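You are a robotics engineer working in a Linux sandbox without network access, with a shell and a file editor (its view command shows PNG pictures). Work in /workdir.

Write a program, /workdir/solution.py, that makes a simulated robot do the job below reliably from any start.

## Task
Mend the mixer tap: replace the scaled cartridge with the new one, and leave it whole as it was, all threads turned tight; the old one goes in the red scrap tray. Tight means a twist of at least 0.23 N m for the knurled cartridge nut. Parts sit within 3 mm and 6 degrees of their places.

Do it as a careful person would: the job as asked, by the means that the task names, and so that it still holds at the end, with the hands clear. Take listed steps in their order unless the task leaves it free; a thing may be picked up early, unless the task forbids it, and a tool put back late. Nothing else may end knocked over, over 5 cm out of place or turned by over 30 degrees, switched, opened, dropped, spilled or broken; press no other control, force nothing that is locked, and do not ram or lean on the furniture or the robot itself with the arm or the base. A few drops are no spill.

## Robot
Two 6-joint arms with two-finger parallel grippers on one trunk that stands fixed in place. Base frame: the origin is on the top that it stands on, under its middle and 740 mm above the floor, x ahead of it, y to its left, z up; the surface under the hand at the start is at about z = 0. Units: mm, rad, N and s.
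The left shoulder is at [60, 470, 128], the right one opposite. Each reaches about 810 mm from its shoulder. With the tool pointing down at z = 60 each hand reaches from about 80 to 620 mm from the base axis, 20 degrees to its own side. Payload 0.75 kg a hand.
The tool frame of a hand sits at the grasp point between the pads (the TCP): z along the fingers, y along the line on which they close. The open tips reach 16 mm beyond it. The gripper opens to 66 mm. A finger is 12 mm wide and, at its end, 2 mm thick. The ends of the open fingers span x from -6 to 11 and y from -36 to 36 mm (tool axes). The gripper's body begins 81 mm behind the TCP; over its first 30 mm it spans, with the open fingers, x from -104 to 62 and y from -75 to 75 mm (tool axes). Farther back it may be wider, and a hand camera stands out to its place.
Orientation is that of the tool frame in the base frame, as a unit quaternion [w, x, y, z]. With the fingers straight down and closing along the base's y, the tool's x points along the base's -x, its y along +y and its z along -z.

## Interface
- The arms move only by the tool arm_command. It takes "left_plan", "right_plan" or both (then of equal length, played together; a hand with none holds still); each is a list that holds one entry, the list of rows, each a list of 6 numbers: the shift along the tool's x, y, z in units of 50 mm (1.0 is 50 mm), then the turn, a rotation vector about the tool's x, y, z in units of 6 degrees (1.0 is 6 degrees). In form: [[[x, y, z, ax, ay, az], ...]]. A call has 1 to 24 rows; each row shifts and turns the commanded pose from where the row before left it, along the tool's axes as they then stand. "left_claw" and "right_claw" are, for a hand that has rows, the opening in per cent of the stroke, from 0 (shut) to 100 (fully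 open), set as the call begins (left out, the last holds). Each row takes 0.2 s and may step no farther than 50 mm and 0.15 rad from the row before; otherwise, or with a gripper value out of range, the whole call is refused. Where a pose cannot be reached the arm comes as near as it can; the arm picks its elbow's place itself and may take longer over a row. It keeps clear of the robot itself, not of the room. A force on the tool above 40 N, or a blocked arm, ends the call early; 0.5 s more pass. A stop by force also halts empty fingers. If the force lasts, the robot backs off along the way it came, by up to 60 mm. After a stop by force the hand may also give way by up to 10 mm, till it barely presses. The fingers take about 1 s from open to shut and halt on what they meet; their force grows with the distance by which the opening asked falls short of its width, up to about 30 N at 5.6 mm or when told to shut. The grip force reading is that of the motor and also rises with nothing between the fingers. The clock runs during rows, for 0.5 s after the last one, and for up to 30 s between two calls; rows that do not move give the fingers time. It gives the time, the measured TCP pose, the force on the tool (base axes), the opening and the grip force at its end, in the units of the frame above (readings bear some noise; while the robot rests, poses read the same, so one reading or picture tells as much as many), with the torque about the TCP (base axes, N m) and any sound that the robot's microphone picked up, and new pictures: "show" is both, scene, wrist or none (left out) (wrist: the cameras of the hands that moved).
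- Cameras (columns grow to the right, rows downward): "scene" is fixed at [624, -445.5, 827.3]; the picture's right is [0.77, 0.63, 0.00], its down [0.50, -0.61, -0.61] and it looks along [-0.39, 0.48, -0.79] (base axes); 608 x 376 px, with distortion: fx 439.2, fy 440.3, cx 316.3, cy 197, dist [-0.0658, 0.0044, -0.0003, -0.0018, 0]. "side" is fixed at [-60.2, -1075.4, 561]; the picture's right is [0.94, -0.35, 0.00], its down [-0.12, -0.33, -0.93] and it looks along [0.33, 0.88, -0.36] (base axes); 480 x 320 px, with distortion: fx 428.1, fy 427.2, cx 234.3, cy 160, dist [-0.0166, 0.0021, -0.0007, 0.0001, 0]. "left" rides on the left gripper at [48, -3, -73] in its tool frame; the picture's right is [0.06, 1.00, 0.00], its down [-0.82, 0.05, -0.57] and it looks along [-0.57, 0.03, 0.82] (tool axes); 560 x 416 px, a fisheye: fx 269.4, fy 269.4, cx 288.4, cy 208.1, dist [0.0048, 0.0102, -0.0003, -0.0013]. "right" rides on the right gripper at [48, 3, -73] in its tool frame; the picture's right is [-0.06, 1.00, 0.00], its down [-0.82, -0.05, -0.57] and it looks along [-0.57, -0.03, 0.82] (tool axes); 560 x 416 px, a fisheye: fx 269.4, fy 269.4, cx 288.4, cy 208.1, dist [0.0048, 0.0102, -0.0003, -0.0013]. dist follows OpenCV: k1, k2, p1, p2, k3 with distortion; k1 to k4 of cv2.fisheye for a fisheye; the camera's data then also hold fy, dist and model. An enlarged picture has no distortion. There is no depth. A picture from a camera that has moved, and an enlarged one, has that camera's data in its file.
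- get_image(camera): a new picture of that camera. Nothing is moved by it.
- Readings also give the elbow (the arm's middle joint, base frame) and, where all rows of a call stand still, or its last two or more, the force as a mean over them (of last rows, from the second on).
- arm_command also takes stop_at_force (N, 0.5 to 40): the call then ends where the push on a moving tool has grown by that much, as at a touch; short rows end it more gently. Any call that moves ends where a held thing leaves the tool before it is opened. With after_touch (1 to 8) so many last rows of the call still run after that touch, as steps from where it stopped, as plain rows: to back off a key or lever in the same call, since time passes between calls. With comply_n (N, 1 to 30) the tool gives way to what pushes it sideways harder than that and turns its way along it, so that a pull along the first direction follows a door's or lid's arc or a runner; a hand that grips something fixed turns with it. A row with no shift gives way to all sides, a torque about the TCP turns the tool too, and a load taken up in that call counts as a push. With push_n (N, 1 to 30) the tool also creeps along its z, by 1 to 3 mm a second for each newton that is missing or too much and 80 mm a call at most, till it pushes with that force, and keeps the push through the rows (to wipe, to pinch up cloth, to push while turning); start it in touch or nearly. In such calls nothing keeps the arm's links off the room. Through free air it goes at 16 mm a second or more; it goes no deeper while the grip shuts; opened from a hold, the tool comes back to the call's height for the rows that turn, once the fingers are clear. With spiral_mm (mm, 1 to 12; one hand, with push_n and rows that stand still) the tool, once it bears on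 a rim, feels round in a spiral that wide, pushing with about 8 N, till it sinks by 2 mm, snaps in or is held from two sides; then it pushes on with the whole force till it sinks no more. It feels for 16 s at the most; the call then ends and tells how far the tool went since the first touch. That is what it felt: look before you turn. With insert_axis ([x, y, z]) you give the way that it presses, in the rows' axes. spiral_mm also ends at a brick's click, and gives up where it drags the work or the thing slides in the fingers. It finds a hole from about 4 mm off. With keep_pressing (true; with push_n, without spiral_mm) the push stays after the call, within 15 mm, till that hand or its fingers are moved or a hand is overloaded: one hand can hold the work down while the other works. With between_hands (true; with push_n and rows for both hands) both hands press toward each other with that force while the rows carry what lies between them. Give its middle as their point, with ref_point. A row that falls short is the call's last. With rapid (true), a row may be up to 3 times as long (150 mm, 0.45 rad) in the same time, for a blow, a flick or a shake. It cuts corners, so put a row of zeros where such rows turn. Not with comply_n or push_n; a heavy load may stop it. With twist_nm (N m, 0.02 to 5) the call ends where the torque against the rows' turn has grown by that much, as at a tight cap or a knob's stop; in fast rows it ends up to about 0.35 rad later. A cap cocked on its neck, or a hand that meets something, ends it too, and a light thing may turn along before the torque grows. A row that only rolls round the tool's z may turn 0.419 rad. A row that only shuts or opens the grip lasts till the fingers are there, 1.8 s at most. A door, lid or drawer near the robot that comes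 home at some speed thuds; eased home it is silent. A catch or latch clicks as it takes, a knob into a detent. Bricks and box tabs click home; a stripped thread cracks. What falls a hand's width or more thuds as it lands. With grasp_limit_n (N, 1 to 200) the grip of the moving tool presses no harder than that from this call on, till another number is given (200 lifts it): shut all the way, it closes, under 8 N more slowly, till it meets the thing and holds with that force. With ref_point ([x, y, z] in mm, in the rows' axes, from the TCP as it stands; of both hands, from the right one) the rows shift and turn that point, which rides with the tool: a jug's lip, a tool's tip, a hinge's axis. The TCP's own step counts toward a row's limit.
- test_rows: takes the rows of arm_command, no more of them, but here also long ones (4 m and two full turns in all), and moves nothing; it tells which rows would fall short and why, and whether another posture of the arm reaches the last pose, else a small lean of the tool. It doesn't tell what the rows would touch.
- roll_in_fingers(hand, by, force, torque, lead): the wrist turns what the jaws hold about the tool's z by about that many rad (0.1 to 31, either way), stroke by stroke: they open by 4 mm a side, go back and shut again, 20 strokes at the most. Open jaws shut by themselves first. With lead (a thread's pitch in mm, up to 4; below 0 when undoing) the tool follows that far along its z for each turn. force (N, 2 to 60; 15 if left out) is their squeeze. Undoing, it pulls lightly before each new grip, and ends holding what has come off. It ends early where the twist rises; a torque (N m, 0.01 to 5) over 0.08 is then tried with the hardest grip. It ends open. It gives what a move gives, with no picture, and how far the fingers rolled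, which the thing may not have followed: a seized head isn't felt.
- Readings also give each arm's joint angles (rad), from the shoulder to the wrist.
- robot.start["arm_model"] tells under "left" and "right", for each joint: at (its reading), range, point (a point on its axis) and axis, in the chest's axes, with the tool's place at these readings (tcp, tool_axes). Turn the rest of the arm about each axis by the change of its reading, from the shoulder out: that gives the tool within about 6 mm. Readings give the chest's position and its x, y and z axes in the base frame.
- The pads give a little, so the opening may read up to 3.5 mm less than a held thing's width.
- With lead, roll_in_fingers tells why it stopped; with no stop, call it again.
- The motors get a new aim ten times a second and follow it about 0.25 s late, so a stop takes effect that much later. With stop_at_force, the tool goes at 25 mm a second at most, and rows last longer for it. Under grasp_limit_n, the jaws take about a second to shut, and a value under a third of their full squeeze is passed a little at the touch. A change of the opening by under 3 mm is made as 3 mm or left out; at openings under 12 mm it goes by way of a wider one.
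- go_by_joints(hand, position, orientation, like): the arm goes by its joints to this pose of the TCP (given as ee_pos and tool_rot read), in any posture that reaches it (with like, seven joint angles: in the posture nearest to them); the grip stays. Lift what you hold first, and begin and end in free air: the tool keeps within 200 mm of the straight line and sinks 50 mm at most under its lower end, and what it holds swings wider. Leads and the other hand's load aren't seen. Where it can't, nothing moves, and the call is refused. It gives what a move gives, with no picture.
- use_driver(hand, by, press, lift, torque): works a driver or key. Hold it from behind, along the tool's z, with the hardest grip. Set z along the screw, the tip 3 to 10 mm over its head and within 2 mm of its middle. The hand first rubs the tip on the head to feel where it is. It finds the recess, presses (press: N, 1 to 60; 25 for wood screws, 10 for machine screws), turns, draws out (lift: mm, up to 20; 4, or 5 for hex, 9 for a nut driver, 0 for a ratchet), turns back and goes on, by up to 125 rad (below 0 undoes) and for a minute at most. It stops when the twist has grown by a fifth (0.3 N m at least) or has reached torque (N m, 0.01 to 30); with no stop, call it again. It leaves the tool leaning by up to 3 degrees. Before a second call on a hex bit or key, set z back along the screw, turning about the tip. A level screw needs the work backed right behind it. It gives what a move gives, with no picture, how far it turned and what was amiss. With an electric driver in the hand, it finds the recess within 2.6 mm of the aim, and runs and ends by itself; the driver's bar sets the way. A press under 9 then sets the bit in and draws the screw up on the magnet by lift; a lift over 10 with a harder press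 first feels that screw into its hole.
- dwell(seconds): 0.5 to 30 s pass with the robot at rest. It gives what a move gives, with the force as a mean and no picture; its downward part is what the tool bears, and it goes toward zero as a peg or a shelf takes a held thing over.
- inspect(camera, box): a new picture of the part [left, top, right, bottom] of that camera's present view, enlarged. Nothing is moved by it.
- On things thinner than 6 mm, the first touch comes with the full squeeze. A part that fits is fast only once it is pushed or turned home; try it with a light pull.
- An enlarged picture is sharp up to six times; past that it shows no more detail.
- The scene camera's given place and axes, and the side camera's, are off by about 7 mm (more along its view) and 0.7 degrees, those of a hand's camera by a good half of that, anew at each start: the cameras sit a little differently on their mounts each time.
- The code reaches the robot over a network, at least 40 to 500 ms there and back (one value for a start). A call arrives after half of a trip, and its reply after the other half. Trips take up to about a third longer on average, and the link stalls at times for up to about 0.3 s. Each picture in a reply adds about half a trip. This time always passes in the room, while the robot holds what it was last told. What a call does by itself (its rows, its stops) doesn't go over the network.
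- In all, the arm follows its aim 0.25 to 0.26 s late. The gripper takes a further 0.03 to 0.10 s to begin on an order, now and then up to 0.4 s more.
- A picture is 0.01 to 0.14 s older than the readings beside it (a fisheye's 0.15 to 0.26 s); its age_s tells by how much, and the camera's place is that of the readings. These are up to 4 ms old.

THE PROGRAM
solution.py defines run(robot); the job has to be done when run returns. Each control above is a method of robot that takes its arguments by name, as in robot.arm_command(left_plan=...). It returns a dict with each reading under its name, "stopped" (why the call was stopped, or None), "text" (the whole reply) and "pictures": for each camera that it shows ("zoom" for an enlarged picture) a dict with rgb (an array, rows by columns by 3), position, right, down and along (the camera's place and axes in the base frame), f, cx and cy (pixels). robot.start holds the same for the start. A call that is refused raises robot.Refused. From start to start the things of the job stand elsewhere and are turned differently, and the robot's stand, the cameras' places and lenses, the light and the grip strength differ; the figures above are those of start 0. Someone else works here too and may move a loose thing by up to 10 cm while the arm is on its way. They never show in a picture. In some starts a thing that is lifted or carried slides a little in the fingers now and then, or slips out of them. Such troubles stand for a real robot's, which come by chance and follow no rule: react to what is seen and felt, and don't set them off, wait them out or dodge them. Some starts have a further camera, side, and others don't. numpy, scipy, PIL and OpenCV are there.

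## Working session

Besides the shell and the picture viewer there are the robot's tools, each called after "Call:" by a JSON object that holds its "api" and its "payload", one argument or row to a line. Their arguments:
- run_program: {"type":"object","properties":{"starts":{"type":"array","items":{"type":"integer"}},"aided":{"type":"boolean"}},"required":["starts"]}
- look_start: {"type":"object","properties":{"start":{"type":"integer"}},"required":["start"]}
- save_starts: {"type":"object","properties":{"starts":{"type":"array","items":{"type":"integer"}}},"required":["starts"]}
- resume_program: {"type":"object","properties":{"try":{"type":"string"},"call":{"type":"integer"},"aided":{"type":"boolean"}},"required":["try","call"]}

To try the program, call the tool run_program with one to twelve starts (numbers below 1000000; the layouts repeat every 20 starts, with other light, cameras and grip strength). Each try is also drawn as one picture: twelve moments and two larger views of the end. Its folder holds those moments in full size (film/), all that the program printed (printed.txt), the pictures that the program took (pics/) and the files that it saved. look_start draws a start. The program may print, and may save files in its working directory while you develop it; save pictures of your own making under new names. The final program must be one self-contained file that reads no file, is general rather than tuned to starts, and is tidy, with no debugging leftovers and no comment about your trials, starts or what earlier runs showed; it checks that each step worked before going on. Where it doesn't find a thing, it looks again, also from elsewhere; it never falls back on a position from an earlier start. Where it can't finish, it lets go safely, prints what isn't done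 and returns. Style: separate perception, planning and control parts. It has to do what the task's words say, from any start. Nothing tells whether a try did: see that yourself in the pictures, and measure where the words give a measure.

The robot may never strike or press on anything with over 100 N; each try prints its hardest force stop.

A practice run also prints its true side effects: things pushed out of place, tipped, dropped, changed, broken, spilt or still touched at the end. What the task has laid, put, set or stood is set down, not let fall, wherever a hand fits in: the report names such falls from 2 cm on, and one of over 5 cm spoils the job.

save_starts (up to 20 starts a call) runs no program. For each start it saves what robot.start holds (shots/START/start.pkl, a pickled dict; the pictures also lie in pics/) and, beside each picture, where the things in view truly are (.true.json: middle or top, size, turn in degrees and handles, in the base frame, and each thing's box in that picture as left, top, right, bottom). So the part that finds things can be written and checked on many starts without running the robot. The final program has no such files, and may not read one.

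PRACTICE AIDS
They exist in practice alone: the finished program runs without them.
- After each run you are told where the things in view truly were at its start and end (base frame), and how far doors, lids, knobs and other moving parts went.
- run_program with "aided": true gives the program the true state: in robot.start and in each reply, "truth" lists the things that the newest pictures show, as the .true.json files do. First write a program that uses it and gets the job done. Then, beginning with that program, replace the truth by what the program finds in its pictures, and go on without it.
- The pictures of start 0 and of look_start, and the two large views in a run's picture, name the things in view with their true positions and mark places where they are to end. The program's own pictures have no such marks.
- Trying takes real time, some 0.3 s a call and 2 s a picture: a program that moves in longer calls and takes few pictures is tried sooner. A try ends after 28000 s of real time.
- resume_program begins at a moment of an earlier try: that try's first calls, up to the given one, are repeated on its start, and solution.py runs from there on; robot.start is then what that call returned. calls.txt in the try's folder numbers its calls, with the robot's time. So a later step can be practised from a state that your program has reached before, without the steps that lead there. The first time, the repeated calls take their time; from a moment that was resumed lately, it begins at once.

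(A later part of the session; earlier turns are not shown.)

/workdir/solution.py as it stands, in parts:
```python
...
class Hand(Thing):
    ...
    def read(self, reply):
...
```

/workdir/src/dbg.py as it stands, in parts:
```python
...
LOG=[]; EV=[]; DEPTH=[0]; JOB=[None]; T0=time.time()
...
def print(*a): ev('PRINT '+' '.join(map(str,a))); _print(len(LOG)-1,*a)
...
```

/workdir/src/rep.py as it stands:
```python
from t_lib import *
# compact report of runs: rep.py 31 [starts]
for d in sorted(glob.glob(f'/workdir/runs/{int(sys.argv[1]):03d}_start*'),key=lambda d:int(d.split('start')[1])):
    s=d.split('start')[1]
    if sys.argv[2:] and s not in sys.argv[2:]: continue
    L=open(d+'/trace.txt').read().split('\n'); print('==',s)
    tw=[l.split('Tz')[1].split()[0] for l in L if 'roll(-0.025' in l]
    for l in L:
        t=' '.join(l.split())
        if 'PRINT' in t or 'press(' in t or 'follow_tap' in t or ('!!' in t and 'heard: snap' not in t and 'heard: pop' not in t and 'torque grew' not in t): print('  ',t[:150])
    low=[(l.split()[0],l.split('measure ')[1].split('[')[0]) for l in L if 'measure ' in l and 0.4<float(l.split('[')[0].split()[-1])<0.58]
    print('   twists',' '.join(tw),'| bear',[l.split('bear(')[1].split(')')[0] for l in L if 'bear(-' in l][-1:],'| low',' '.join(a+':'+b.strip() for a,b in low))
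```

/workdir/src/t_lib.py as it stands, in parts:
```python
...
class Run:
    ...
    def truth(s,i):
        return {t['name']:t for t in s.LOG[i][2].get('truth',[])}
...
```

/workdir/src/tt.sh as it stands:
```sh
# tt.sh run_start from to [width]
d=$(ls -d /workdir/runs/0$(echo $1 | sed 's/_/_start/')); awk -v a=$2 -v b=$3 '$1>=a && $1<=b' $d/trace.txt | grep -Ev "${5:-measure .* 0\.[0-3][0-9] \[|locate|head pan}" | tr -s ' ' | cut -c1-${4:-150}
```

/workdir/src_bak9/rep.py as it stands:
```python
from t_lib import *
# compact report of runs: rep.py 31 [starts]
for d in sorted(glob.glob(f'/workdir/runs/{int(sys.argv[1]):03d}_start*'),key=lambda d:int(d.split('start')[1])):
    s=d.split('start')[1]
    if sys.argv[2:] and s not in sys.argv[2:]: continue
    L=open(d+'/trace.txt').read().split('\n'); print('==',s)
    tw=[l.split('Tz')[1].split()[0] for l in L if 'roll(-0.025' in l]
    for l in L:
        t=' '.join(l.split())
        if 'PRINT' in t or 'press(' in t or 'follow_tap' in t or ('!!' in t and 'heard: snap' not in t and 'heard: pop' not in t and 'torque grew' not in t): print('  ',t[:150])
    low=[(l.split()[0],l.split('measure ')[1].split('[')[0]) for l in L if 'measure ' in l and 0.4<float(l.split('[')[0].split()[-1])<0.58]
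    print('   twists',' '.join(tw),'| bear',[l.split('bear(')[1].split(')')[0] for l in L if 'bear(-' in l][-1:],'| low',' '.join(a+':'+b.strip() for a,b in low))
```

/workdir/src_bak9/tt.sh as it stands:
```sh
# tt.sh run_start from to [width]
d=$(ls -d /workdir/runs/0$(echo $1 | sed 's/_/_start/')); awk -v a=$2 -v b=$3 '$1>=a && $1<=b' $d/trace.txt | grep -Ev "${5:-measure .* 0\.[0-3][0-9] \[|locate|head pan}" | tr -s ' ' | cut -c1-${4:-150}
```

Call:
{"api": "run_program", "payload": {
  "starts": [195,196,199,200,201,202,203,204,205,206,207,208],
  "aided": true
}}

```text
start 195: the program ran to its end; ended at 934 s after 533 calls; force stops 0; side effects: none; picture: runs/065_start195/film.png
truly, at the start (base frame, mm): new cartridge middle [415.0, -1.0, 38.0], turned 121.0 degrees; cartridge cover middle [320.0, 30.0, 124.0], turned -90.0 degrees; mixer lever middle [291.0, 30.0, 156.0], turned -90.0 degrees; mixer scrap top [255.0, -175.0, 13.0], turned -90.0 degrees; basin mixer tap middle [292.0, 30.0, 63.0], turned -90.0 degrees; red scrap tray middle [255.0, -175.0, 20.0], turned -90.0 degrees; grey work board middle [310.0, 30.0, 11.0], turned -90.0 degrees; tap leaflet middle [585.0, 49.0, 133.0], turned -92.0 degrees
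truly, at the end (base frame, mm): new cartridge middle [319.0, 31.0, 130.0], turned -178.0 degrees; cartridge cover middle [319.0, 31.0, 124.0], turned -90.0 degrees; mixer lever middle [291.0, 31.0, 156.0], turned -90.0 degrees; scaled cartridge middle [254.0, -176.0, 42.0], turned -120.0 degrees; mixer scrap top [255.0, -175.0, 13.0], turned -90.0 degrees; red scrap tray middle [255.0, -175.0, 20.0], turned -90.0 degrees
530 The tap is mended.
calls 534 pics 92 clock 933.9 real 1529 cpu 50

start 196: the program ran to its end; ended at 1063 s after 561 calls; force stops 0; side effects: none; picture: runs/065_start196/film.png
truly, at the start (base frame, mm): new cartridge middle [317.0, 202.0, 38.0], turned -78.0 degrees; cartridge cover middle [320.0, 30.0, 124.0], turned -90.0 degrees; mixer lever middle [291.0, 30.0, 156.0], turned -90.0 degrees; mixer scrap top [255.0, -175.0, 13.0], turned -90.0 degrees; basin mixer tap middle [292.0, 30.0, 63.0], turned -90.0 degrees; red scrap tray middle [255.0, -175.0, 20.0], turned -90.0 degrees; grey work board middle [310.0, 30.0, 11.0], turned -90.0 degrees; tap leaflet middle [591.0, 32.0, 133.0], turned -90.0 degrees
truly, at the end (base frame, mm): new cartridge middle [319.0, 31.0, 130.0], turned -90.0 degrees; cartridge cover middle [319.0, 31.0, 124.0], turned -71.0 degrees; mixer lever middle [291.0, 31.0, 156.0], turned -90.0 degrees; scaled cartridge middle [255.0, -176.0, 42.0], turned -119.0 degrees; mixer scrap top [255.0, -174.0, 13.0], turned -90.0 degrees; red scrap tray middle [255.0, -174.0, 20.0], turned -90.0 degrees
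435 Trouble: the cover is not where it was
558 The tap is mended.
calls 562 pics 105 clock 1062.3 real 1741 cpu 71

start 199: the program ran to its end; ended at 920 s after 546 calls; force stops 0; side effects: none; picture: runs/065_start199/film.png
truly, at the start (base frame, mm): new cartridge middle [372.0, 190.0, 38.0], turned 88.0 degrees; cartridge cover middle [370.0, -20.0, 124.0], turned -90.0 degrees; mixer lever middle [341.0, -20.0, 156.0], turned -90.0 degrees; mixer scrap top [305.0, -225.0, 13.0], turned -90.0 degrees; basin mixer tap middle [342.0, -20.0, 63.0], turned -90.0 degrees; red scrap tray middle [305.0, -225.0, 20.0], turned -90.0 degrees; grey work board middle [360.0, -20.0, 11.0], turned -90.0 degrees; tap leaflet middle [633.0, -36.0, 133.0], turned -91.0 degrees
truly, at the end (base frame, mm): new cartridge middle [368.0, -21.0, 130.0], turned 91.0 degrees; cartridge cover middle [369.0, -21.0, 124.0], turned -90.0 degrees; knurled cartridge nut middle [368.0, -20.0, 121.0], turned -30.0 degrees; mixer lever middle [339.0, -21.0, 156.0], turned -89.0 degrees; scaled cartridge middle [302.0, -225.0, 42.0], turned -150.0 degrees; mixer scrap top [305.0, -226.0, 13.0], turned -90.0 degrees; red scrap tray middle [305.0, -226.0, 20.0], turned -90.0 degrees
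543 The tap is mended.
calls 547 pics 91 clock 919.7 real 1510 cpu 56

start 200: the program ran to its end; ended at 1063 s after 546 calls; force stops 0; side effects: none; picture: runs/065_start200/film.png
truly, at the start (base frame, mm): new cartridge middle [387.0, 181.0, 38.0], turned 24.0 degrees; cartridge cover middle [370.0, -20.0, 124.0], turned -90.0 degrees; mixer lever middle [341.0, -20.0, 156.0], turned -90.0 degrees; mixer scrap top [305.0, -225.0, 13.0], turned -90.0 degrees; basin mixer tap middle [342.0, -20.0, 63.0], turned -90.0 degrees; red scrap tray middle [305.0, -225.0, 20.0], turned -90.0 degrees; grey work board middle [360.0, -20.0, 11.0], turned -90.0 degrees; tap leaflet middle [639.0, -6.0, 133.0], turned -90.0 degrees
truly, at the end (base frame, mm): new cartridge middle [370.0, -21.0, 130.0], turned -2.0 degrees; cartridge cover middle [370.0, -22.0, 124.0], turned -92.0 degrees; knurled cartridge nut middle [370.0, -21.0, 121.0], turned 123.0 degrees; mixer lever middle [341.0, -21.0, 156.0], turned -91.0 degrees; scaled cartridge middle [303.0, -225.0, 42.0], turned -150.0 degrees; mixer scrap top [305.0, -225.0, 13.0], turned -90.0 degrees; red scrap tray middle [305.0, -225.0, 20.0], turned -90.0 degrees
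543 The tap is mended.
calls 547 pics 95 clock 1063.2 real 1687 cpu 52

start 201: the program ran to its end; ended at 805 s after 519 calls; force stops 0; side effects: none; picture: runs/065_start201/film.png
truly, at the start (base frame, mm): new cartridge middle [359.0, 194.0, 38.0], turned -32.0 degrees; cartridge cover middle [320.0, 30.0, 124.0], turned -90.0 degrees; mixer lever middle [291.0, 30.0, 156.0], turned -90.0 degrees; mixer scrap top [255.0, -175.0, 13.0], turned -90.0 degrees; basin mixer tap middle [292.0, 30.0, 63.0], turned -90.0 degrees; red scrap tray middle [255.0, -175.0, 20.0], turned -90.0 degrees; grey work board middle [310.0, 30.0, 11.0], turned -90.0 degrees; tap leaflet middle [579.0, -10.0, 133.0], turned -90.0 degrees
truly, at the end (base frame, mm): cartridge cover middle [320.0, 32.0, 124.0], turned -91.0 degrees; mixer lever middle [292.0, 30.0, 156.0], turned -89.0 degrees; scaled cartridge middle [253.0, -175.0, 42.0], turned -120.0 degrees; mixer scrap top [255.0, -174.0, 13.0], turned -90.0 degrees; red scrap tray middle [255.0, -174.0, 20.0], turned -90.0 degrees
516 The tap is mended.
calls 520 pics 91 clock 805.0 real 1397 cpu 56

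start 202: the program ran to its end; ended at 1018 s after 554 calls; force stops 1, the hardest at 40 N; side effects: none; picture: runs/065_start202/film.png
truly, at the start (base frame, mm): new cartridge middle [357.0, 95.0, 38.0], turned -152.0 degrees; cartridge cover middle [370.0, -20.0, 124.0], turned -90.0 degrees; mixer lever middle [341.0, -20.0, 156.0], turned -90.0 degrees; mixer scrap top [305.0, -225.0, 13.0], turned -90.0 degrees; red scrap tray middle [305.0, -225.0, 20.0], turned -90.0 degrees; basin mixer tap middle [342.0, -20.0, 63.0], turned -90.0 degrees; grey work board middle [360.0, -20.0, 11.0], turned -90.0 degrees; tap leaflet middle [612.0, -2.0, 133.0], turned -90.0 degrees
truly, at the end (base frame, mm): new cartridge middle [372.0, -21.0, 130.0], turned -93.0 degrees; cartridge cover middle [372.0, -21.0, 124.0], turned -93.0 degrees; knurled cartridge nut middle [372.0, -21.0, 121.0], turned 77.0 degrees; mixer lever middle [343.0, -19.0, 156.0], turned -94.0 degrees; scaled cartridge middle [302.0, -225.0, 42.0], turned -150.0 degrees; mixer scrap top [305.0, -225.0, 13.0], turned -90.0 degrees; red scrap tray middle [305.0, -225.0, 20.0], turned -90.0 degrees
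476 Trouble: the lever is not where it was
551 The tap is mended.
calls 555 pics 95 clock 1017.7 real 1638 cpu 67

start 203: the program ran to its end; ended at 862 s after 533 calls; force stops 0; side effects: none; picture: runs/065_start203/film.png
truly, at the start (base frame, mm): new cartridge middle [301.0, 169.0, 38.0], turned 121.0 degrees; cartridge cover middle [270.0, 30.0, 124.0], turned -90.0 degrees; mixer lever middle [241.0, 30.0, 156.0], turned -90.0 degrees; mixer scrap top [205.0, -175.0, 13.0], turned -90.0 degrees; basin mixer tap middle [242.0, 30.0, 63.0], turned -90.0 degrees; red scrap tray middle [205.0, -175.0, 20.0], turned -90.0 degrees; grey work board middle [260.0, 30.0, 11.0], turned -90.0 degrees; tap leaflet middle [523.0, -12.0, 133.0], turned -89.0 degrees
truly, at the end (base frame, mm): new cartridge middle [270.0, 31.0, 130.0], turned 91.0 degrees; cartridge cover middle [271.0, 31.0, 124.0], turned -89.0 degrees; mixer lever middle [242.0, 31.0, 156.0], turned -88.0 degrees; scaled cartridge middle [203.0, -174.0, 42.0], turned -121.0 degrees; mixer scrap top [205.0, -175.0, 13.0], turned -90.0 degrees; red scrap tray middle [205.0, -175.0, 20.0], turned -90.0 degrees
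530 The tap is mended.
calls 534 pics 102 clock 862.0 real 1461 cpu 82

start 204: the program ran to its end; ended at 878 s after 540 calls; force stops 0; side effects: none; picture: runs/065_start204/film.png
truly, at the start (base frame, mm): new cartridge middle [268.0, 127.0, 38.0], turned -179.0 degrees; cartridge cover middle [270.0, -20.0, 124.0], turned -90.0 degrees; mixer lever middle [241.0, -20.0, 156.0], turned -90.0 degrees; mixer scrap top [205.0, -225.0, 13.0], turned -90.0 degrees; basin mixer tap middle [242.0, -20.0, 63.0], turned -90.0 degrees; tap leaflet middle [515.0, -146.0, 133.0], turned -91.0 degrees; red scrap tray middle [205.0, -225.0, 20.0], turned -90.0 degrees; grey work board middle [260.0, -20.0, 11.0], turned -90.0 degrees
truly, at the end (base frame, mm): new cartridge middle [274.0, -25.0, 130.0], turned -94.0 degrees; cartridge cover middle [273.0, -24.0, 124.0], turned -89.0 degrees; knurled cartridge nut middle [274.0, -25.0, 121.0], turned 85.0 degrees; mixer lever middle [245.0, -22.0, 156.0], turned -95.0 degrees; scaled cartridge middle [204.0, -227.0, 42.0], turned -120.0 degrees; mixer scrap top [205.0, -226.0, 13.0], turned -90.0 degrees; tap leaflet middle [515.0, -146.0, 133.0], turned -91.0 degrees; red scrap tray middle [205.0, -226.0, 20.0], turned -90.0 degrees
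537 The tap is mended.
calls 541 pics 95 clock 878.3 real 1488 cpu 64

start 205: the program ran to its end; ended at 1038 s after 594 calls; force stops 1, the hardest at 40 N; side effects: none; picture: runs/065_start205/film.png
truly, at the start (base frame, mm): new cartridge middle [262.0, 220.0, 38.0], turned -61.0 degrees; cartridge cover middle [320.0, 30.0, 124.0], turned -90.0 degrees; mixer lever middle [291.0, 30.0, 156.0], turned -90.0 degrees; mixer scrap top [255.0, -175.0, 13.0], turned -90.0 degrees; basin mixer tap middle [292.0, 30.0, 63.0], turned -90.0 degrees; red scrap tray middle [255.0, -175.0, 20.0], turned -90.0 degrees; grey work board middle [310.0, 30.0, 11.0], turned -90.0 degrees; tap leaflet middle [574.0, -16.0, 133.0], turned -87.0 degrees
truly, at the end (base frame, mm): new cartridge middle [320.0, 31.0, 130.0], turned -91.0 degrees; cartridge cover middle [320.0, 30.0, 124.0], turned -90.0 degrees; mixer lever middle [291.0, 31.0, 156.0], turned -90.0 degrees; scaled cartridge middle [252.0, -227.0, 42.0], turned -43.0 degrees; mixer scrap top [252.0, -226.0, 13.0], turned -102.0 degrees; red scrap tray middle [252.0, -226.0, 20.0], turned -102.0 degrees
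67 Trouble: the lever slipped out of the fingers
591 The tap is mended.
calls 595 pics 120 clock 1038.2 real 1762 cpu 129

start 206: the program ran to its end; ended at 958 s after 534 calls; force stops 0; side effects: none; picture: runs/065_start206/film.png
truly, at the start (base frame, mm): new cartridge middle [312.0, 222.0, 38.0], turned 139.0 degrees; cartridge cover middle [320.0, 30.0, 124.0], turned -90.0 degrees; mixer lever middle [291.0, 30.0, 156.0], turned -90.0 degrees; mixer scrap top [255.0, -175.0, 13.0], turned -90.0 degrees; red scrap tray middle [255.0, -175.0, 20.0], turned -90.0 degrees; basin mixer tap middle [292.0, 30.0, 63.0], turned -90.0 degrees; grey work board middle [310.0, 30.0, 11.0], turned -90.0 degrees; tap leaflet middle [587.0, -52.0, 133.0], turned -87.0 degrees
truly, at the end (base frame, mm): new cartridge middle [320.0, 31.0, 130.0], turned 88.0 degrees; cartridge cover middle [320.0, 31.0, 124.0], turned -90.0 degrees; mixer lever middle [291.0, 32.0, 156.0], turned -91.0 degrees; scaled cartridge middle [253.0, -175.0, 42.0], turned -120.0 degrees; mixer scrap top [255.0, -175.0, 13.0], turned -90.0 degrees; red scrap tray middle [255.0, -175.0, 20.0], turned -90.0 degrees; basin mixer tap middle [292.0, 31.0, 63.0], turned -90.0 degrees
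531 The tap is mended.
calls 535 pics 102 clock 957.9 real 1599 cpu 73

start 207: the program ran to its end; ended at 909 s after 546 calls; force stops 0; side effects: none; picture: runs/065_start207/film.png
truly, at the start (base frame, mm): new cartridge middle [414.0, 66.0, 38.0], turned -7.0 degrees; cartridge cover middle [320.0, 30.0, 124.0], turned -90.0 degrees; mixer lever middle [291.0, 30.0, 156.0], turned -90.0 degrees; mixer scrap top [255.0, -175.0, 13.0], turned -90.0 degrees; red scrap tray middle [255.0, -175.0, 20.0], turned -90.0 degrees; basin mixer tap middle [292.0, 30.0, 63.0], turned -90.0 degrees; grey work board middle [310.0, 30.0, 11.0], turned -90.0 degrees; tap leaflet middle [574.0, 52.0, 133.0], turned -93.0 degrees
truly, at the end (base frame, mm): new cartridge middle [323.0, 31.0, 130.0], turned 1.0 degrees; cartridge cover middle [323.0, 32.0, 124.0], turned -84.0 degrees; mixer lever middle [294.0, 32.0, 156.0], turned -91.0 degrees; scaled cartridge middle [254.0, -177.0, 42.0], turned -121.0 degrees; mixer scrap top [255.0, -175.0, 13.0], turned -90.0 degrees; red scrap tray middle [255.0, -175.0, 20.0], turned -90.0 degrees; tap leaflet middle [574.0, 52.0, 133.0], turned -93.0 degrees; basin mixer tap middle [294.0, 31.0, 63.0], turned -90.0 degrees
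543 The tap is mended.
calls 547 pics 91 clock 908.7 real 1497 cpu 47

start 208: the program ran to its end; ended at 990 s after 573 calls; force stops 0; side effects: none; picture: runs/065_start208/film.png
truly, at the start (base frame, mm): new cartridge middle [403.0, 228.0, 38.0], turned 4.0 degrees; cartridge cover middle [370.0, 30.0, 124.0], turned -90.0 degrees; mixer lever middle [341.0, 30.0, 156.0], turned -90.0 degrees; mixer scrap top [305.0, -175.0, 13.0], turned -90.0 degrees; basin mixer tap middle [342.0, 30.0, 63.0], turned -90.0 degrees; red scrap tray middle [305.0, -175.0, 20.0], turned -90.0 degrees; grey work board middle [360.0, 30.0, 11.0], turned -90.0 degrees; tap leaflet middle [646.0, 16.0, 133.0], turned -89.0 degrees
truly, at the end (base frame, mm): cartridge cover middle [370.0, 31.0, 124.0], turned -90.0 degrees; mixer lever middle [341.0, 31.0, 156.0], turned -90.0 degrees; scaled cartridge middle [304.0, -175.0, 42.0], turned -120.0 degrees; mixer scrap top [305.0, -174.0, 13.0], turned -90.0 degrees; red scrap tray middle [305.0, -174.0, 20.0], turned -90.0 degrees; basin mixer tap middle [341.0, 31.0, 63.0], turned -90.0 degrees
570 The tap is mended.
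calls 574 pics 104 clock 990.3 real 1628 cpu 70
```

```bash
cd /workdir/src; python3 rep.py 65 | grep -v follow_tap | cut -c1-130 | sed 's/| low.*//' | grep -v 'is mended'; sh tt.sh 65_205 56 72 130 | head -14; python3 - <<'E'
from t_lib import *
R=Run('65_205'); last=None
for i,l in enumerate(R.LOG):
    t=R.truth(i).get('red scrap tray')
    if t:
        c=np.array(t['centre'])
        if last is None or np.abs(c-last).max()>2: print('tray',prev if last is not None else '',i,c,t['yaw']); last=c
        prev=i
for n in('201','208'):
    R=Run('65_'+n); T={}
    for i in range(len(R.LOG)): T.update({k:(i,t['centre'],t['yaw']) for k,t in R.truth(i).items() if 'nut' in k or 'new' in k})
    print(n,T)
E
```

```text
== 195
   twists 0.29 0.26 0.27 0.14 0.24 0.32 0.40 0.42 | bear ['-18'] 
== 196
   435 PRINT Trouble: the cover is not where it was
   twists 0.22 0.34 0.37 0.45 | bear ['-16'] 
== 199
   417 !! right hand out of reach, approached as far as the arm can: row 1 (row 1: the arm is stretched; short by 0.0 mm and 0.052
   twists 0.26 0.40 0.49 | bear ['-16'] 
== 200
   twists 0.18 0.38 0.45 | bear ['-14'] 
== 201
   twists 0.20 0.35 0.38 | bear ['-20'] 
== 202
   476 PRINT Trouble: the lever is not where it was
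   twists 0.22 0.34 0.41 | bear ['-18'] 
== 203
   twists 0.28 0.44 0.50 | bear ['-14'] 
== 204
   502 !! the left tool went since the first touch: [0.1, -3.6, -12.6] | stopped in row 8 (left hand): it sank and bears again, or
   502 press(6) {'spiral_mm': 3} [ 5.9 -4. 144.9] y-5 t1.4
   twists 0.21 0.34 0.37 0.47 | bear ['-18'] 
== 205
   67 PRINT Trouble: the lever slipped out of the fingers
   twists 0.22 0.38 0.42 | bear ['-20'] 
== 206
   twists 0.15 0.37 0.34 0.40 | bear ['-18'] 
== 207
   twists 0.24 0.36 0.44 | bear ['-16'] 
== 208
   twists 0.18 0.30 0.37 0.48 | bear ['-14'] 
57 take_bearings(camera) bearings True [ 0.8 -1.9 207.6] tap [-0.7 -0.8 0. ] y0 t0.0
57 measure lever 0.76 [ -0.4 -0.8 144.9] y-1 t0.4 d[ 0.3 0. -0.1 0.2 -0.3 -0.6]
59 creep [ 1.3 -1.7 185.7] True: 0.3/22/0.4 1.4/5/0.7 0.1/-3/1.3
61 measure lever 0.83 [ -0.7 -0.9 145. ] y0 t0.6 d[-0.4 -0.1 0.1 -0.4 -0.2 0.7]
64 creep [ 0.9 -1.8 167.8] True: 0.6/15/1.4 0.4/10/1.1 0.6/2/1.5 0.3/1/1.3
65 set_fingers(0) -> 39.2 at [ 0.5 -2.2 168.9]
66 bear(6) [ 0.4 -2.2 169.1] F-20
67 !! heard: pop | stopped in row 5 (left hand): the held thing left the tool; the commanded pose is now the measured one
67 PRINT Trouble: the lever slipped out of the fingers
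67 recover()
68 set_fingers(25) -> 25.2 at [ 4.8 -8.2 231.2]
68 seek_on_tap(left hand,lever)
69 travel(left hand,[ -0.7 -0.8 215. ]) miss [ 0.4 -0.9 1.2 -0.5 -0.5 0.1] q [ 1.02 0.3 1.26 0.03 1.26 -0.01]
72 take_bearings(camera) bearings True [ 1.2 1.5 212.5] tap [ 1. -0.8 0. ] y-0 t0.0
tray  0 [ 255. -175.   20.] -90.0
tray 66 67 [ 252. -227.   20.] -102.0
201 {'new cartridge': (519, [320.0, 31.0, 130.0], 89.0), 'knurled cartridge nut': (519, [321.0, 31.0, 121.0], 59.0)}
208 {'new cartridge': (573, [370.0, 32.0, 130.0], -90.0), 'knurled cartridge nut': (550, [370.0, 31.0, 121.0], 44.0)}
```

```bash
cd /workdir/src; python3 - <<'E'
from t_lib import *
R=Run('65_205')
for i in(66,67,68,69,71,72,80,90):
    print(i,R.LOG[i][2].get('clock'),R.LOG[i][2].get('heard'),{k:(t['centre'],t['yaw'],t['tilt']) for k,t in R.truth(i).items() if 'lever' in k or 'tray' in k})
E
sh tt.sh 65_205 72 125 120 | grep -E 'seek|recogn|move|PRINT' | head -20; grep -l 'slipped' ../runs/0[56]*/printed.txt | wc -l; for f in ../runs/0[56]*/trace.txt; do grep -H -B3 'lever slipped' $f | grep -q 'pop' && echo -n "$(basename $(dirname $f)) "; done
```

```text
66 172.6 None {'mixer lever': ([291.0, 30.0, 156.0], -90.0, 0), 'red scrap tray': ([255.0, -175.0, 20.0], -90.0, 0)}
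67 174.5 pop {'mixer lever': ([232.0, -56.0, 25.0], -63.0, 90), 'red scrap tray': ([252.0, -227.0, 20.0], -102.0, 0)}
68 176.8 None {'mixer lever': ([232.0, -56.0, 25.0], -63.0, 90), 'red scrap tray': ([252.0, -227.0, 20.0], -102.0, 0)}
69 180.0 None {'mixer lever': ([232.0, -56.0, 25.0], -63.0, 90), 'red scrap tray': ([252.0, -227.0, 20.0], -102.0, 0)}
71 None None {'mixer lever': ([232.0, -56.0, 25.0], -63.0, 90), 'red scrap tray': ([252.0, -227.0, 20.0], -102.0, 0)}
72 None None {'mixer lever': ([232.0, -56.0, 25.0], -63.0, 90), 'red scrap tray': ([252.0, -227.0, 20.0], -102.0, 0)}
80 207.5 None {'mixer lever': ([232.0, -56.0, 25.0], -63.0, 90), 'red scrap tray': ([252.0, -227.0, 20.0], -102.0, 0)}
90 260.7 None {'mixer lever': ([232.0, -56.0, 25.0], -63.0, 90), 'red scrap tray': ([252.0, -227.0, 20.0], -102.0, 0)}
72 seek_on_tap(right hand,lever)
79 seek(right hand,lever)
82 recognise(camera,lever) [-51. 165. 25.] False
83 recognise(camera,lever) [-54. 72. 25.] False
84 recognise(camera,lever) [ 84. 162. 25.] False
85 recognise(camera,lever) [ 0.7 -42.3 60. ] False
89 seek(left hand,lever)
92 recognise(camera,lever) [-75. -87. 25.] True
92 move(cover)
10
055_start139 065_start205 
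```

View /workdir/runs/065_start205/film.png

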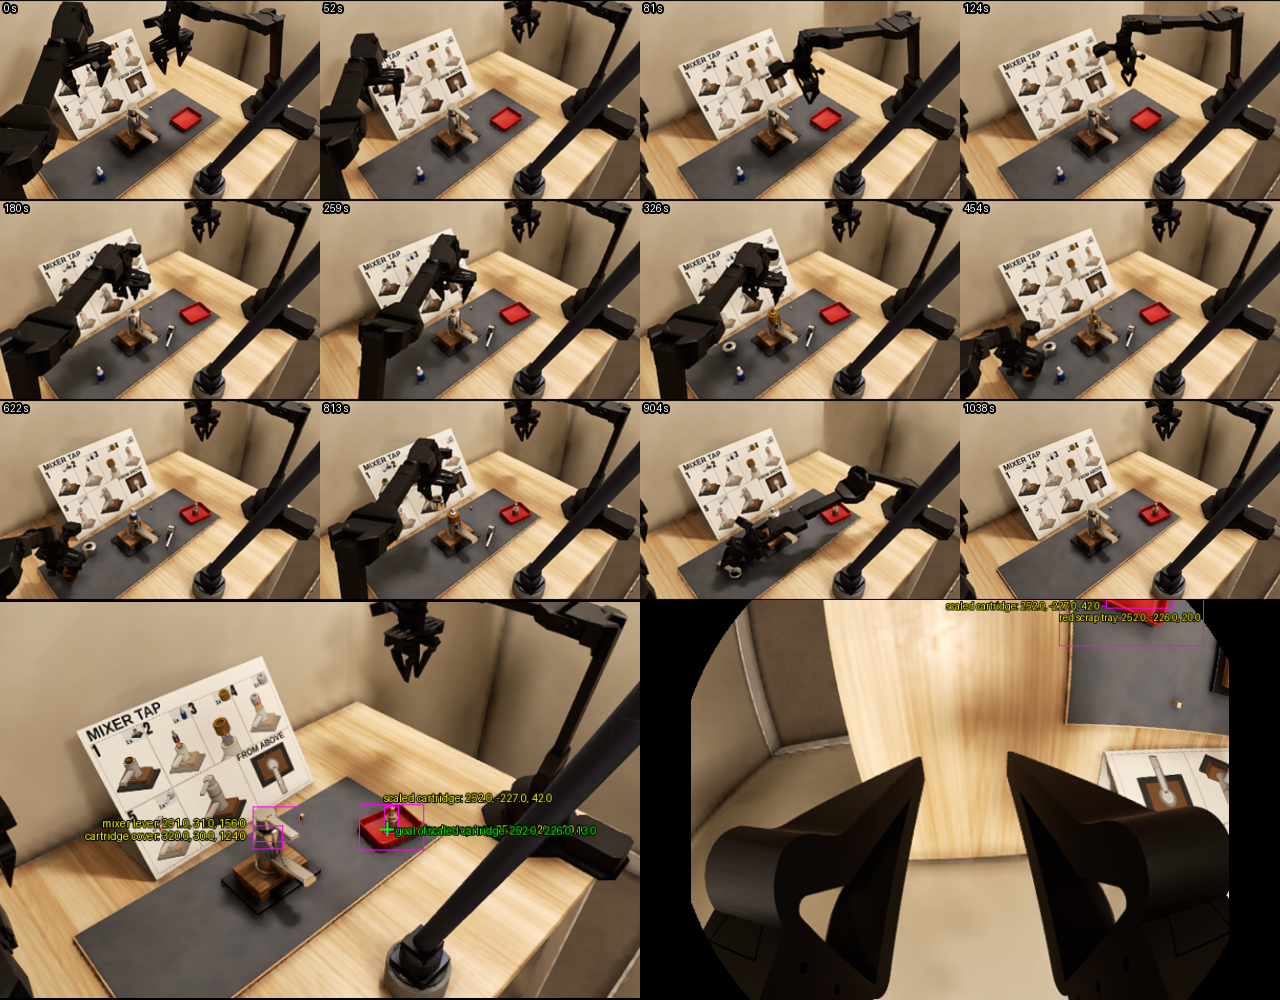

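```bash
cd /workdir && cp final_v9.py solution.py && md5sum solution.py final_v9.py && wc -l solution.py && python -c "import ast;ast.parse(open('solution.py').read())" && ls runs | tail -30 && grep -n "open(\|pickle\|truth\|np.save\|imwrite" solution.py
```

```text
23cfce3ee5f2a377b1f988b8213fdf73  solution.py
23cfce3ee5f2a377b1f988b8213fdf73  final_v9.py
1632 solution.py
063_start178
063_start180
063_start191
063_start194
063_start197
063_start198
064_start181
064_start182
064_start183
064_start184
064_start185
064_start186
064_start187
064_start188
064_start189
064_start190
064_start192
064_start193
065_start195
065_start196
065_start199
065_start200
065_start201
065_start202
065_start203
065_start204
065_start205
065_start206
065_start207
065_start208
```

Call:
{"api": "run_program", "payload": {
  "starts": [209,210,211,212,213,214,215,216,217,218,219,220]
}}

```text
start 209: the program ran to its end; ended at 833 s after 523 calls; force stops 0; side effects: none; picture: runs/066_start209/film.png
truly, at the start (base frame, mm): new cartridge middle [350.0, 163.0, 38.0], turned -45.0 degrees; cartridge cover middle [370.0, 30.0, 124.0], turned -90.0 degrees; mixer lever middle [341.0, 30.0, 156.0], turned -90.0 degrees; mixer scrap top [305.0, -175.0, 13.0], turned -90.0 degrees; basin mixer tap middle [342.0, 30.0, 63.0], turned -90.0 degrees; red scrap tray middle [305.0, -175.0, 20.0], turned -90.0 degrees; grey work board middle [360.0, 30.0, 11.0], turned -90.0 degrees; tap leaflet middle [626.0, 43.0, 133.0], turned -94.0 degrees
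truly, at the end (base frame, mm): new cartridge middle [370.0, 32.0, 130.0], turned -89.0 degrees; cartridge cover middle [370.0, 31.0, 124.0], turned -86.0 degrees; mixer lever middle [341.0, 32.0, 156.0], turned -90.0 degrees; scaled cartridge middle [304.0, -178.0, 42.0], turned -120.0 degrees; mixer scrap top [305.0, -175.0, 13.0], turned -90.0 degrees; red scrap tray middle [305.0, -175.0, 20.0], turned -90.0 degrees
The tap is mended.

start 210: the program ran to its end; ended at 909 s after 539 calls; force stops 0; side effects: none; picture: runs/066_start210/film.png
truly, at the start (base frame, mm): new cartridge middle [298.0, 102.0, 38.0], turned -80.0 degrees; cartridge cover middle [320.0, -20.0, 124.0], turned -90.0 degrees; mixer lever middle [291.0, -20.0, 156.0], turned -90.0 degrees; mixer scrap top [255.0, -225.0, 13.0], turned -90.0 degrees; basin mixer tap middle [292.0, -20.0, 63.0], turned -90.0 degrees; red scrap tray middle [255.0, -225.0, 20.0], turned -90.0 degrees; grey work board middle [310.0, -20.0, 11.0], turned -90.0 degrees; tap leaflet middle [583.0, -63.0, 133.0], turned -90.0 degrees
truly, at the end (base frame, mm): new cartridge middle [320.0, -21.0, 130.0], turned -91.0 degrees; cartridge cover middle [320.0, -20.0, 124.0], turned -97.0 degrees; knurled cartridge nut middle [320.0, -21.0, 121.0], turned 88.0 degrees; mixer lever middle [291.0, -19.0, 156.0], turned -93.0 degrees; scaled cartridge middle [252.0, -226.0, 42.0], turned -150.0 degrees; mixer scrap top [255.0, -225.0, 13.0], turned -90.0 degrees; red scrap tray middle [255.0, -225.0, 20.0], turned -90.0 degrees; tap leaflet middle [583.0, -63.0, 133.0], turned -90.0 degrees
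Trouble: the new cartridge has moved
The tap is mended.

start 211: the program ran to its end; ended at 978 s after 523 calls; force stops 0; side effects: none; picture: runs/066_start211/film.png
truly, at the start (base frame, mm): new cartridge middle [207.0, 204.0, 38.0], turned -143.0 degrees; cartridge cover middle [220.0, -20.0, 124.0], turned -90.0 degrees; mixer lever middle [191.0, -20.0, 156.0], turned -90.0 degrees; mixer scrap top [155.0, -225.0, 13.0], turned -90.0 degrees; basin mixer tap middle [192.0, -20.0, 63.0], turned -90.0 degrees; tap leaflet middle [487.0, -27.0, 133.0], turned -87.0 degrees; grey work board middle [210.0, -20.0, 11.0], turned -90.0 degrees; red scrap tray middle [155.0, -225.0, 20.0], turned -90.0 degrees
truly, at the end (base frame, mm): new cartridge middle [220.0, -20.0, 130.0], turned 180.0 degrees; cartridge cover middle [220.0, -21.0, 124.0], turned -92.0 degrees; mixer lever middle [191.0, -21.0, 156.0], turned -90.0 degrees; scaled cartridge middle [155.0, -226.0, 42.0], turned 30.0 degrees; mixer scrap top [155.0, -226.0, 13.0], turned -90.0 degrees; red scrap tray middle [155.0, -226.0, 20.0], turned -90.0 degrees; tap leaflet middle [487.0, -27.0, 133.0], turned -87.0 degrees
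The tap is mended.

start 212: the program ran to its end; ended at 953 s after 540 calls; force stops 1, the hardest at 40 N; side effects: none; picture: runs/066_start212/film.png
truly, at the start (base frame, mm): new cartridge middle [375.0, 217.0, 38.0], turned 170.0 degrees; cartridge cover middle [320.0, 30.0, 124.0], turned -90.0 degrees; mixer lever middle [291.0, 30.0, 156.0], turned -90.0 degrees; mixer scrap top [255.0, -175.0, 13.0], turned -90.0 degrees; basin mixer tap middle [292.0, 30.0, 63.0], turned -90.0 degrees; red scrap tray middle [255.0, -175.0, 20.0], turned -90.0 degrees; grey work board middle [310.0, 30.0, 11.0], turned -90.0 degrees; tap leaflet middle [578.0, 24.0, 133.0], turned -89.0 degrees
truly, at the end (base frame, mm): cartridge cover middle [323.0, 33.0, 124.0], turned -92.0 degrees; mixer lever middle [294.0, 32.0, 156.0], turned -89.0 degrees; scaled cartridge middle [253.0, -174.0, 42.0], turned -120.0 degrees; mixer scrap top [255.0, -174.0, 13.0], turned -90.0 degrees; red scrap tray middle [255.0, -174.0, 20.0], turned -90.0 degrees; basin mixer tap middle [294.0, 32.0, 63.0], turned -88.0 degrees
The tap is mended.

start 213: the program ran to its end; ended at 801 s after 531 calls; force stops 0; side effects: none; picture: runs/066_start213/film.png
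truly, at the start (base frame, mm): new cartridge middle [410.0, 56.0, 38.0], turned 136.0 degrees; cartridge cover middle [320.0, 30.0, 124.0], turned -90.0 degrees; mixer lever middle [291.0, 30.0, 156.0], turned -90.0 degrees; mixer scrap top [255.0, -175.0, 13.0], turned -90.0 degrees; basin mixer tap middle [292.0, 30.0, 63.0], turned -90.0 degrees; red scrap tray middle [255.0, -175.0, 20.0], turned -90.0 degrees; grey work board middle [310.0, 30.0, 11.0], turned -90.0 degrees; tap leaflet middle [581.0, 38.0, 133.0], turned -90.0 degrees
truly, at the end (base frame, mm): new cartridge middle [321.0, 32.0, 130.0], turned 89.0 degrees; cartridge cover middle [321.0, 32.0, 124.0], turned -90.0 degrees; mixer lever middle [292.0, 32.0, 156.0], turned -91.0 degrees; scaled cartridge middle [253.0, -181.0, 42.0], turned -120.0 degrees; mixer scrap top [255.0, -175.0, 13.0], turned -90.0 degrees; red scrap tray middle [255.0, -175.0, 20.0], turned -90.0 degrees
The tap is mended.

start 214: the program ran to its end; ended at 876 s after 557 calls; force stops 0; side effects: none; picture: runs/066_start214/film.png
truly, at the start (base frame, mm): new cartridge middle [196.0, 178.0, 38.0], turned -100.0 degrees; cartridge cover middle [220.0, -20.0, 124.0], turned -90.0 degrees; mixer lever middle [191.0, -20.0, 156.0], turned -90.0 degrees; mixer scrap top [155.0, -225.0, 13.0], turned -90.0 degrees; basin mixer tap middle [192.0, -20.0, 63.0], turned -90.0 degrees; tap leaflet middle [481.0, 21.0, 133.0], turned -91.0 degrees; grey work board middle [210.0, -20.0, 11.0], turned -90.0 degrees; red scrap tray middle [155.0, -225.0, 20.0], turned -90.0 degrees
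truly, at the end (base frame, mm): new cartridge middle [220.0, -20.0, 130.0], turned -91.0 degrees; cartridge cover middle [219.0, -21.0, 124.0], turned -92.0 degrees; mixer lever middle [191.0, -21.0, 156.0], turned -91.0 degrees; scaled cartridge middle [155.0, -226.0, 42.0], turned -91.0 degrees; mixer scrap top [155.0, -226.0, 13.0], turned -90.0 degrees; red scrap tray middle [155.0, -226.0, 20.0], turned -90.0 degrees; tap leaflet middle [481.0, 21.0, 133.0], turned -91.0 degrees
Trouble: the lever slipped out of the fingers
The tap is mended.

start 215: the program ran to its end; ended at 988 s after 599 calls; force stops 0; side effects: none; picture: runs/066_start215/film.png
truly, at the start (base frame, mm): new cartridge middle [415.0, -1.0, 38.0], turned 121.0 degrees; cartridge cover middle [320.0, 30.0, 124.0], turned -90.0 degrees; mixer lever middle [291.0, 30.0, 156.0], turned -90.0 degrees; mixer scrap top [255.0, -175.0, 13.0], turned -90.0 degrees; basin mixer tap middle [292.0, 30.0, 63.0], turned -90.0 degrees; red scrap tray middle [255.0, -175.0, 20.0], turned -90.0 degrees; grey work board middle [310.0, 30.0, 11.0], turned -90.0 degrees; tap leaflet middle [585.0, 49.0, 133.0], turned -92.0 degrees
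truly, at the end (base frame, mm): new cartridge middle [321.0, 31.0, 130.0], turned 178.0 degrees; cartridge cover middle [321.0, 30.0, 124.0], turned -93.0 degrees; mixer lever middle [292.0, 32.0, 156.0], turned -92.0 degrees; scaled cartridge middle [254.0, -175.0, 42.0], turned -119.0 degrees; mixer scrap top [255.0, -175.0, 13.0], turned -90.0 degrees; red scrap tray middle [255.0, -175.0, 20.0], turned -90.0 degrees; basin mixer tap middle [293.0, 32.0, 63.0], turned -91.0 degrees; tap leaflet middle [585.0, 49.0, 133.0], turned -92.0 degrees
Trouble: the lever slipped out of the fingers
Trouble: the left hand has no free way to its goal
Trouble: the left hand has no free way to its goal
Trouble: the left hand has no free way to its goal
Trouble: the left hand has no free way to its goal
The tap is mended.

start 216: the program ran to its end; ended at 847 s after 549 calls; force stops 1, the hardest at 40 N; side effects: none; picture: runs/066_start216/film.png
truly, at the start (base frame, mm): new cartridge middle [317.0, 202.0, 38.0], turned -78.0 degrees; cartridge cover middle [320.0, 30.0, 124.0], turned -90.0 degrees; mixer lever middle [291.0, 30.0, 156.0], turned -90.0 degrees; mixer scrap top [255.0, -175.0, 13.0], turned -90.0 degrees; red scrap tray middle [255.0, -175.0, 20.0], turned -90.0 degrees; basin mixer tap middle [292.0, 30.0, 63.0], turned -90.0 degrees; grey work board middle [310.0, 30.0, 11.0], turned -90.0 degrees; tap leaflet middle [591.0, 32.0, 133.0], turned -90.0 degrees
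truly, at the end (base frame, mm): cartridge cover middle [322.0, 33.0, 124.0], turned -86.0 degrees; mixer lever middle [293.0, 33.0, 156.0], turned -91.0 degrees; scaled cartridge middle [253.0, -177.0, 42.0], turned -120.0 degrees; mixer scrap top [255.0, -175.0, 13.0], turned -90.0 degrees; red scrap tray middle [255.0, -175.0, 20.0], turned -90.0 degrees
The tap is mended.

start 217: the program ran to its end; ended at 840 s after 538 calls; force stops 0; side effects: none; picture: runs/066_start217/film.png
truly, at the start (base frame, mm): new cartridge middle [338.0, 257.0, 38.0], turned 165.0 degrees; cartridge cover middle [320.0, 80.0, 124.0], turned -90.0 degrees; mixer lever middle [291.0, 80.0, 156.0], turned -90.0 degrees; mixer scrap top [255.0, -125.0, 13.0], turned -90.0 degrees; basin mixer tap middle [292.0, 80.0, 63.0], turned -90.0 degrees; red scrap tray middle [255.0, -125.0, 20.0], turned -90.0 degrees; grey work board middle [310.0, 80.0, 11.0], turned -90.0 degrees; tap leaflet middle [598.0, 111.0, 133.0], turned -91.0 degrees
truly, at the end (base frame, mm): new cartridge middle [321.0, 82.0, 130.0], turned 91.0 degrees; cartridge cover middle [321.0, 82.0, 124.0], turned -89.0 degrees; mixer lever middle [292.0, 81.0, 156.0], turned -89.0 degrees; scaled cartridge middle [253.0, -124.0, 42.0], turned -61.0 degrees; mixer scrap top [255.0, -125.0, 13.0], turned -90.0 degrees; red scrap tray middle [255.0, -125.0, 20.0], turned -90.0 degrees; tap leaflet middle [598.0, 111.0, 133.0], turned -91.0 degrees; basin mixer tap middle [292.0, 81.0, 63.0], turned -89.0 degrees; grey work board middle [310.0, 80.0, 11.0], turned -90.0 degrees
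The tap is mended.

start 218: the program ran to its end; ended at 1065 s after 589 calls; force stops 1, the hardest at 40 N; side effects: none; picture: runs/066_start218/film.png
truly, at the start (base frame, mm): new cartridge middle [171.0, 96.0, 38.0], turned 135.0 degrees; cartridge cover middle [220.0, -20.0, 124.0], turned -90.0 degrees; mixer lever middle [191.0, -20.0, 156.0], turned -90.0 degrees; mixer scrap top [155.0, -225.0, 13.0], turned -90.0 degrees; basin mixer tap middle [192.0, -20.0, 63.0], turned -90.0 degrees; tap leaflet middle [483.0, -51.0, 133.0], turned -90.0 degrees; grey work board middle [210.0, -20.0, 11.0], turned -90.0 degrees; red scrap tray middle [155.0, -225.0, 20.0], turned -90.0 degrees
truly, at the end (base frame, mm): new cartridge middle [224.0, -25.0, 130.0], turned 175.0 degrees; cartridge cover middle [224.0, -25.0, 124.0], turned -94.0 degrees; mixer lever middle [195.0, -22.0, 156.0], turned -94.0 degrees; scaled cartridge middle [155.0, -226.0, 42.0], turned 30.0 degrees; mixer scrap top [155.0, -226.0, 13.0], turned -90.0 degrees; red scrap tray middle [155.0, -226.0, 20.0], turned -90.0 degrees; tap leaflet middle [483.0, -51.0, 133.0], turned -90.0 degrees
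Trouble: the new cartridge is not where it was put
The tap is mended.

start 219: the program ran to its end; ended at 1004 s after 636 calls; force stops 0; side effects: none; picture: runs/066_start219/film.png
truly, at the start (base frame, mm): new cartridge middle [372.0, 190.0, 38.0], turned 88.0 degrees; cartridge cover middle [370.0, -20.0, 124.0], turned -90.0 degrees; mixer lever middle [341.0, -20.0, 156.0], turned -90.0 degrees; mixer scrap top [305.0, -225.0, 13.0], turned -90.0 degrees; basin mixer tap middle [342.0, -20.0, 63.0], turned -90.0 degrees; red scrap tray middle [305.0, -225.0, 20.0], turned -90.0 degrees; grey work board middle [360.0, -20.0, 11.0], turned -90.0 degrees; tap leaflet middle [633.0, -36.0, 133.0], turned -91.0 degrees
truly, at the end (base frame, mm): new cartridge middle [370.0, -20.0, 130.0], turned 88.0 degrees; cartridge cover middle [371.0, -20.0, 124.0], turned -90.0 degrees; knurled cartridge nut middle [370.0, -20.0, 121.0], turned 106.0 degrees; mixer lever middle [341.0, -21.0, 156.0], turned -89.0 degrees; scaled cartridge middle [302.0, -226.0, 42.0], turned -150.0 degrees; mixer scrap top [305.0, -225.0, 13.0], turned -90.0 degrees; red scrap tray middle [305.0, -225.0, 20.0], turned -90.0 degrees
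Trouble: the lever has shifted in the fingers
The tap is mended.

start 220: the program ran to its end; ended at 981 s after 539 calls; force stops 0; side effects: none; picture: runs/066_start220/film.png
truly, at the start (base frame, mm): new cartridge middle [387.0, 181.0, 38.0], turned 24.0 degrees; cartridge cover middle [370.0, -20.0, 124.0], turned -90.0 degrees; mixer lever middle [341.0, -20.0, 156.0], turned -90.0 degrees; mixer scrap top [305.0, -225.0, 13.0], turned -90.0 degrees; basin mixer tap middle [342.0, -20.0, 63.0], turned -90.0 degrees; red scrap tray middle [305.0, -225.0, 20.0], turned -90.0 degrees; grey work board middle [360.0, -20.0, 11.0], turned -90.0 degrees; tap leaflet middle [639.0, -6.0, 133.0], turned -90.0 degrees
truly, at the end (base frame, mm): new cartridge middle [370.0, -21.0, 130.0], turned -90.0 degrees; cartridge cover middle [371.0, -20.0, 124.0], turned -91.0 degrees; knurled cartridge nut middle [370.0, -20.0, 121.0], turned 77.0 degrees; mixer lever middle [341.0, -20.0, 156.0], turned -91.0 degrees; scaled cartridge middle [302.0, -224.0, 42.0], turned -150.0 degrees; mixer scrap top [305.0, -225.0, 13.0], turned -90.0 degrees; red scrap tray middle [305.0, -225.0, 20.0], turned -90.0 degrees
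The tap is mended.
```

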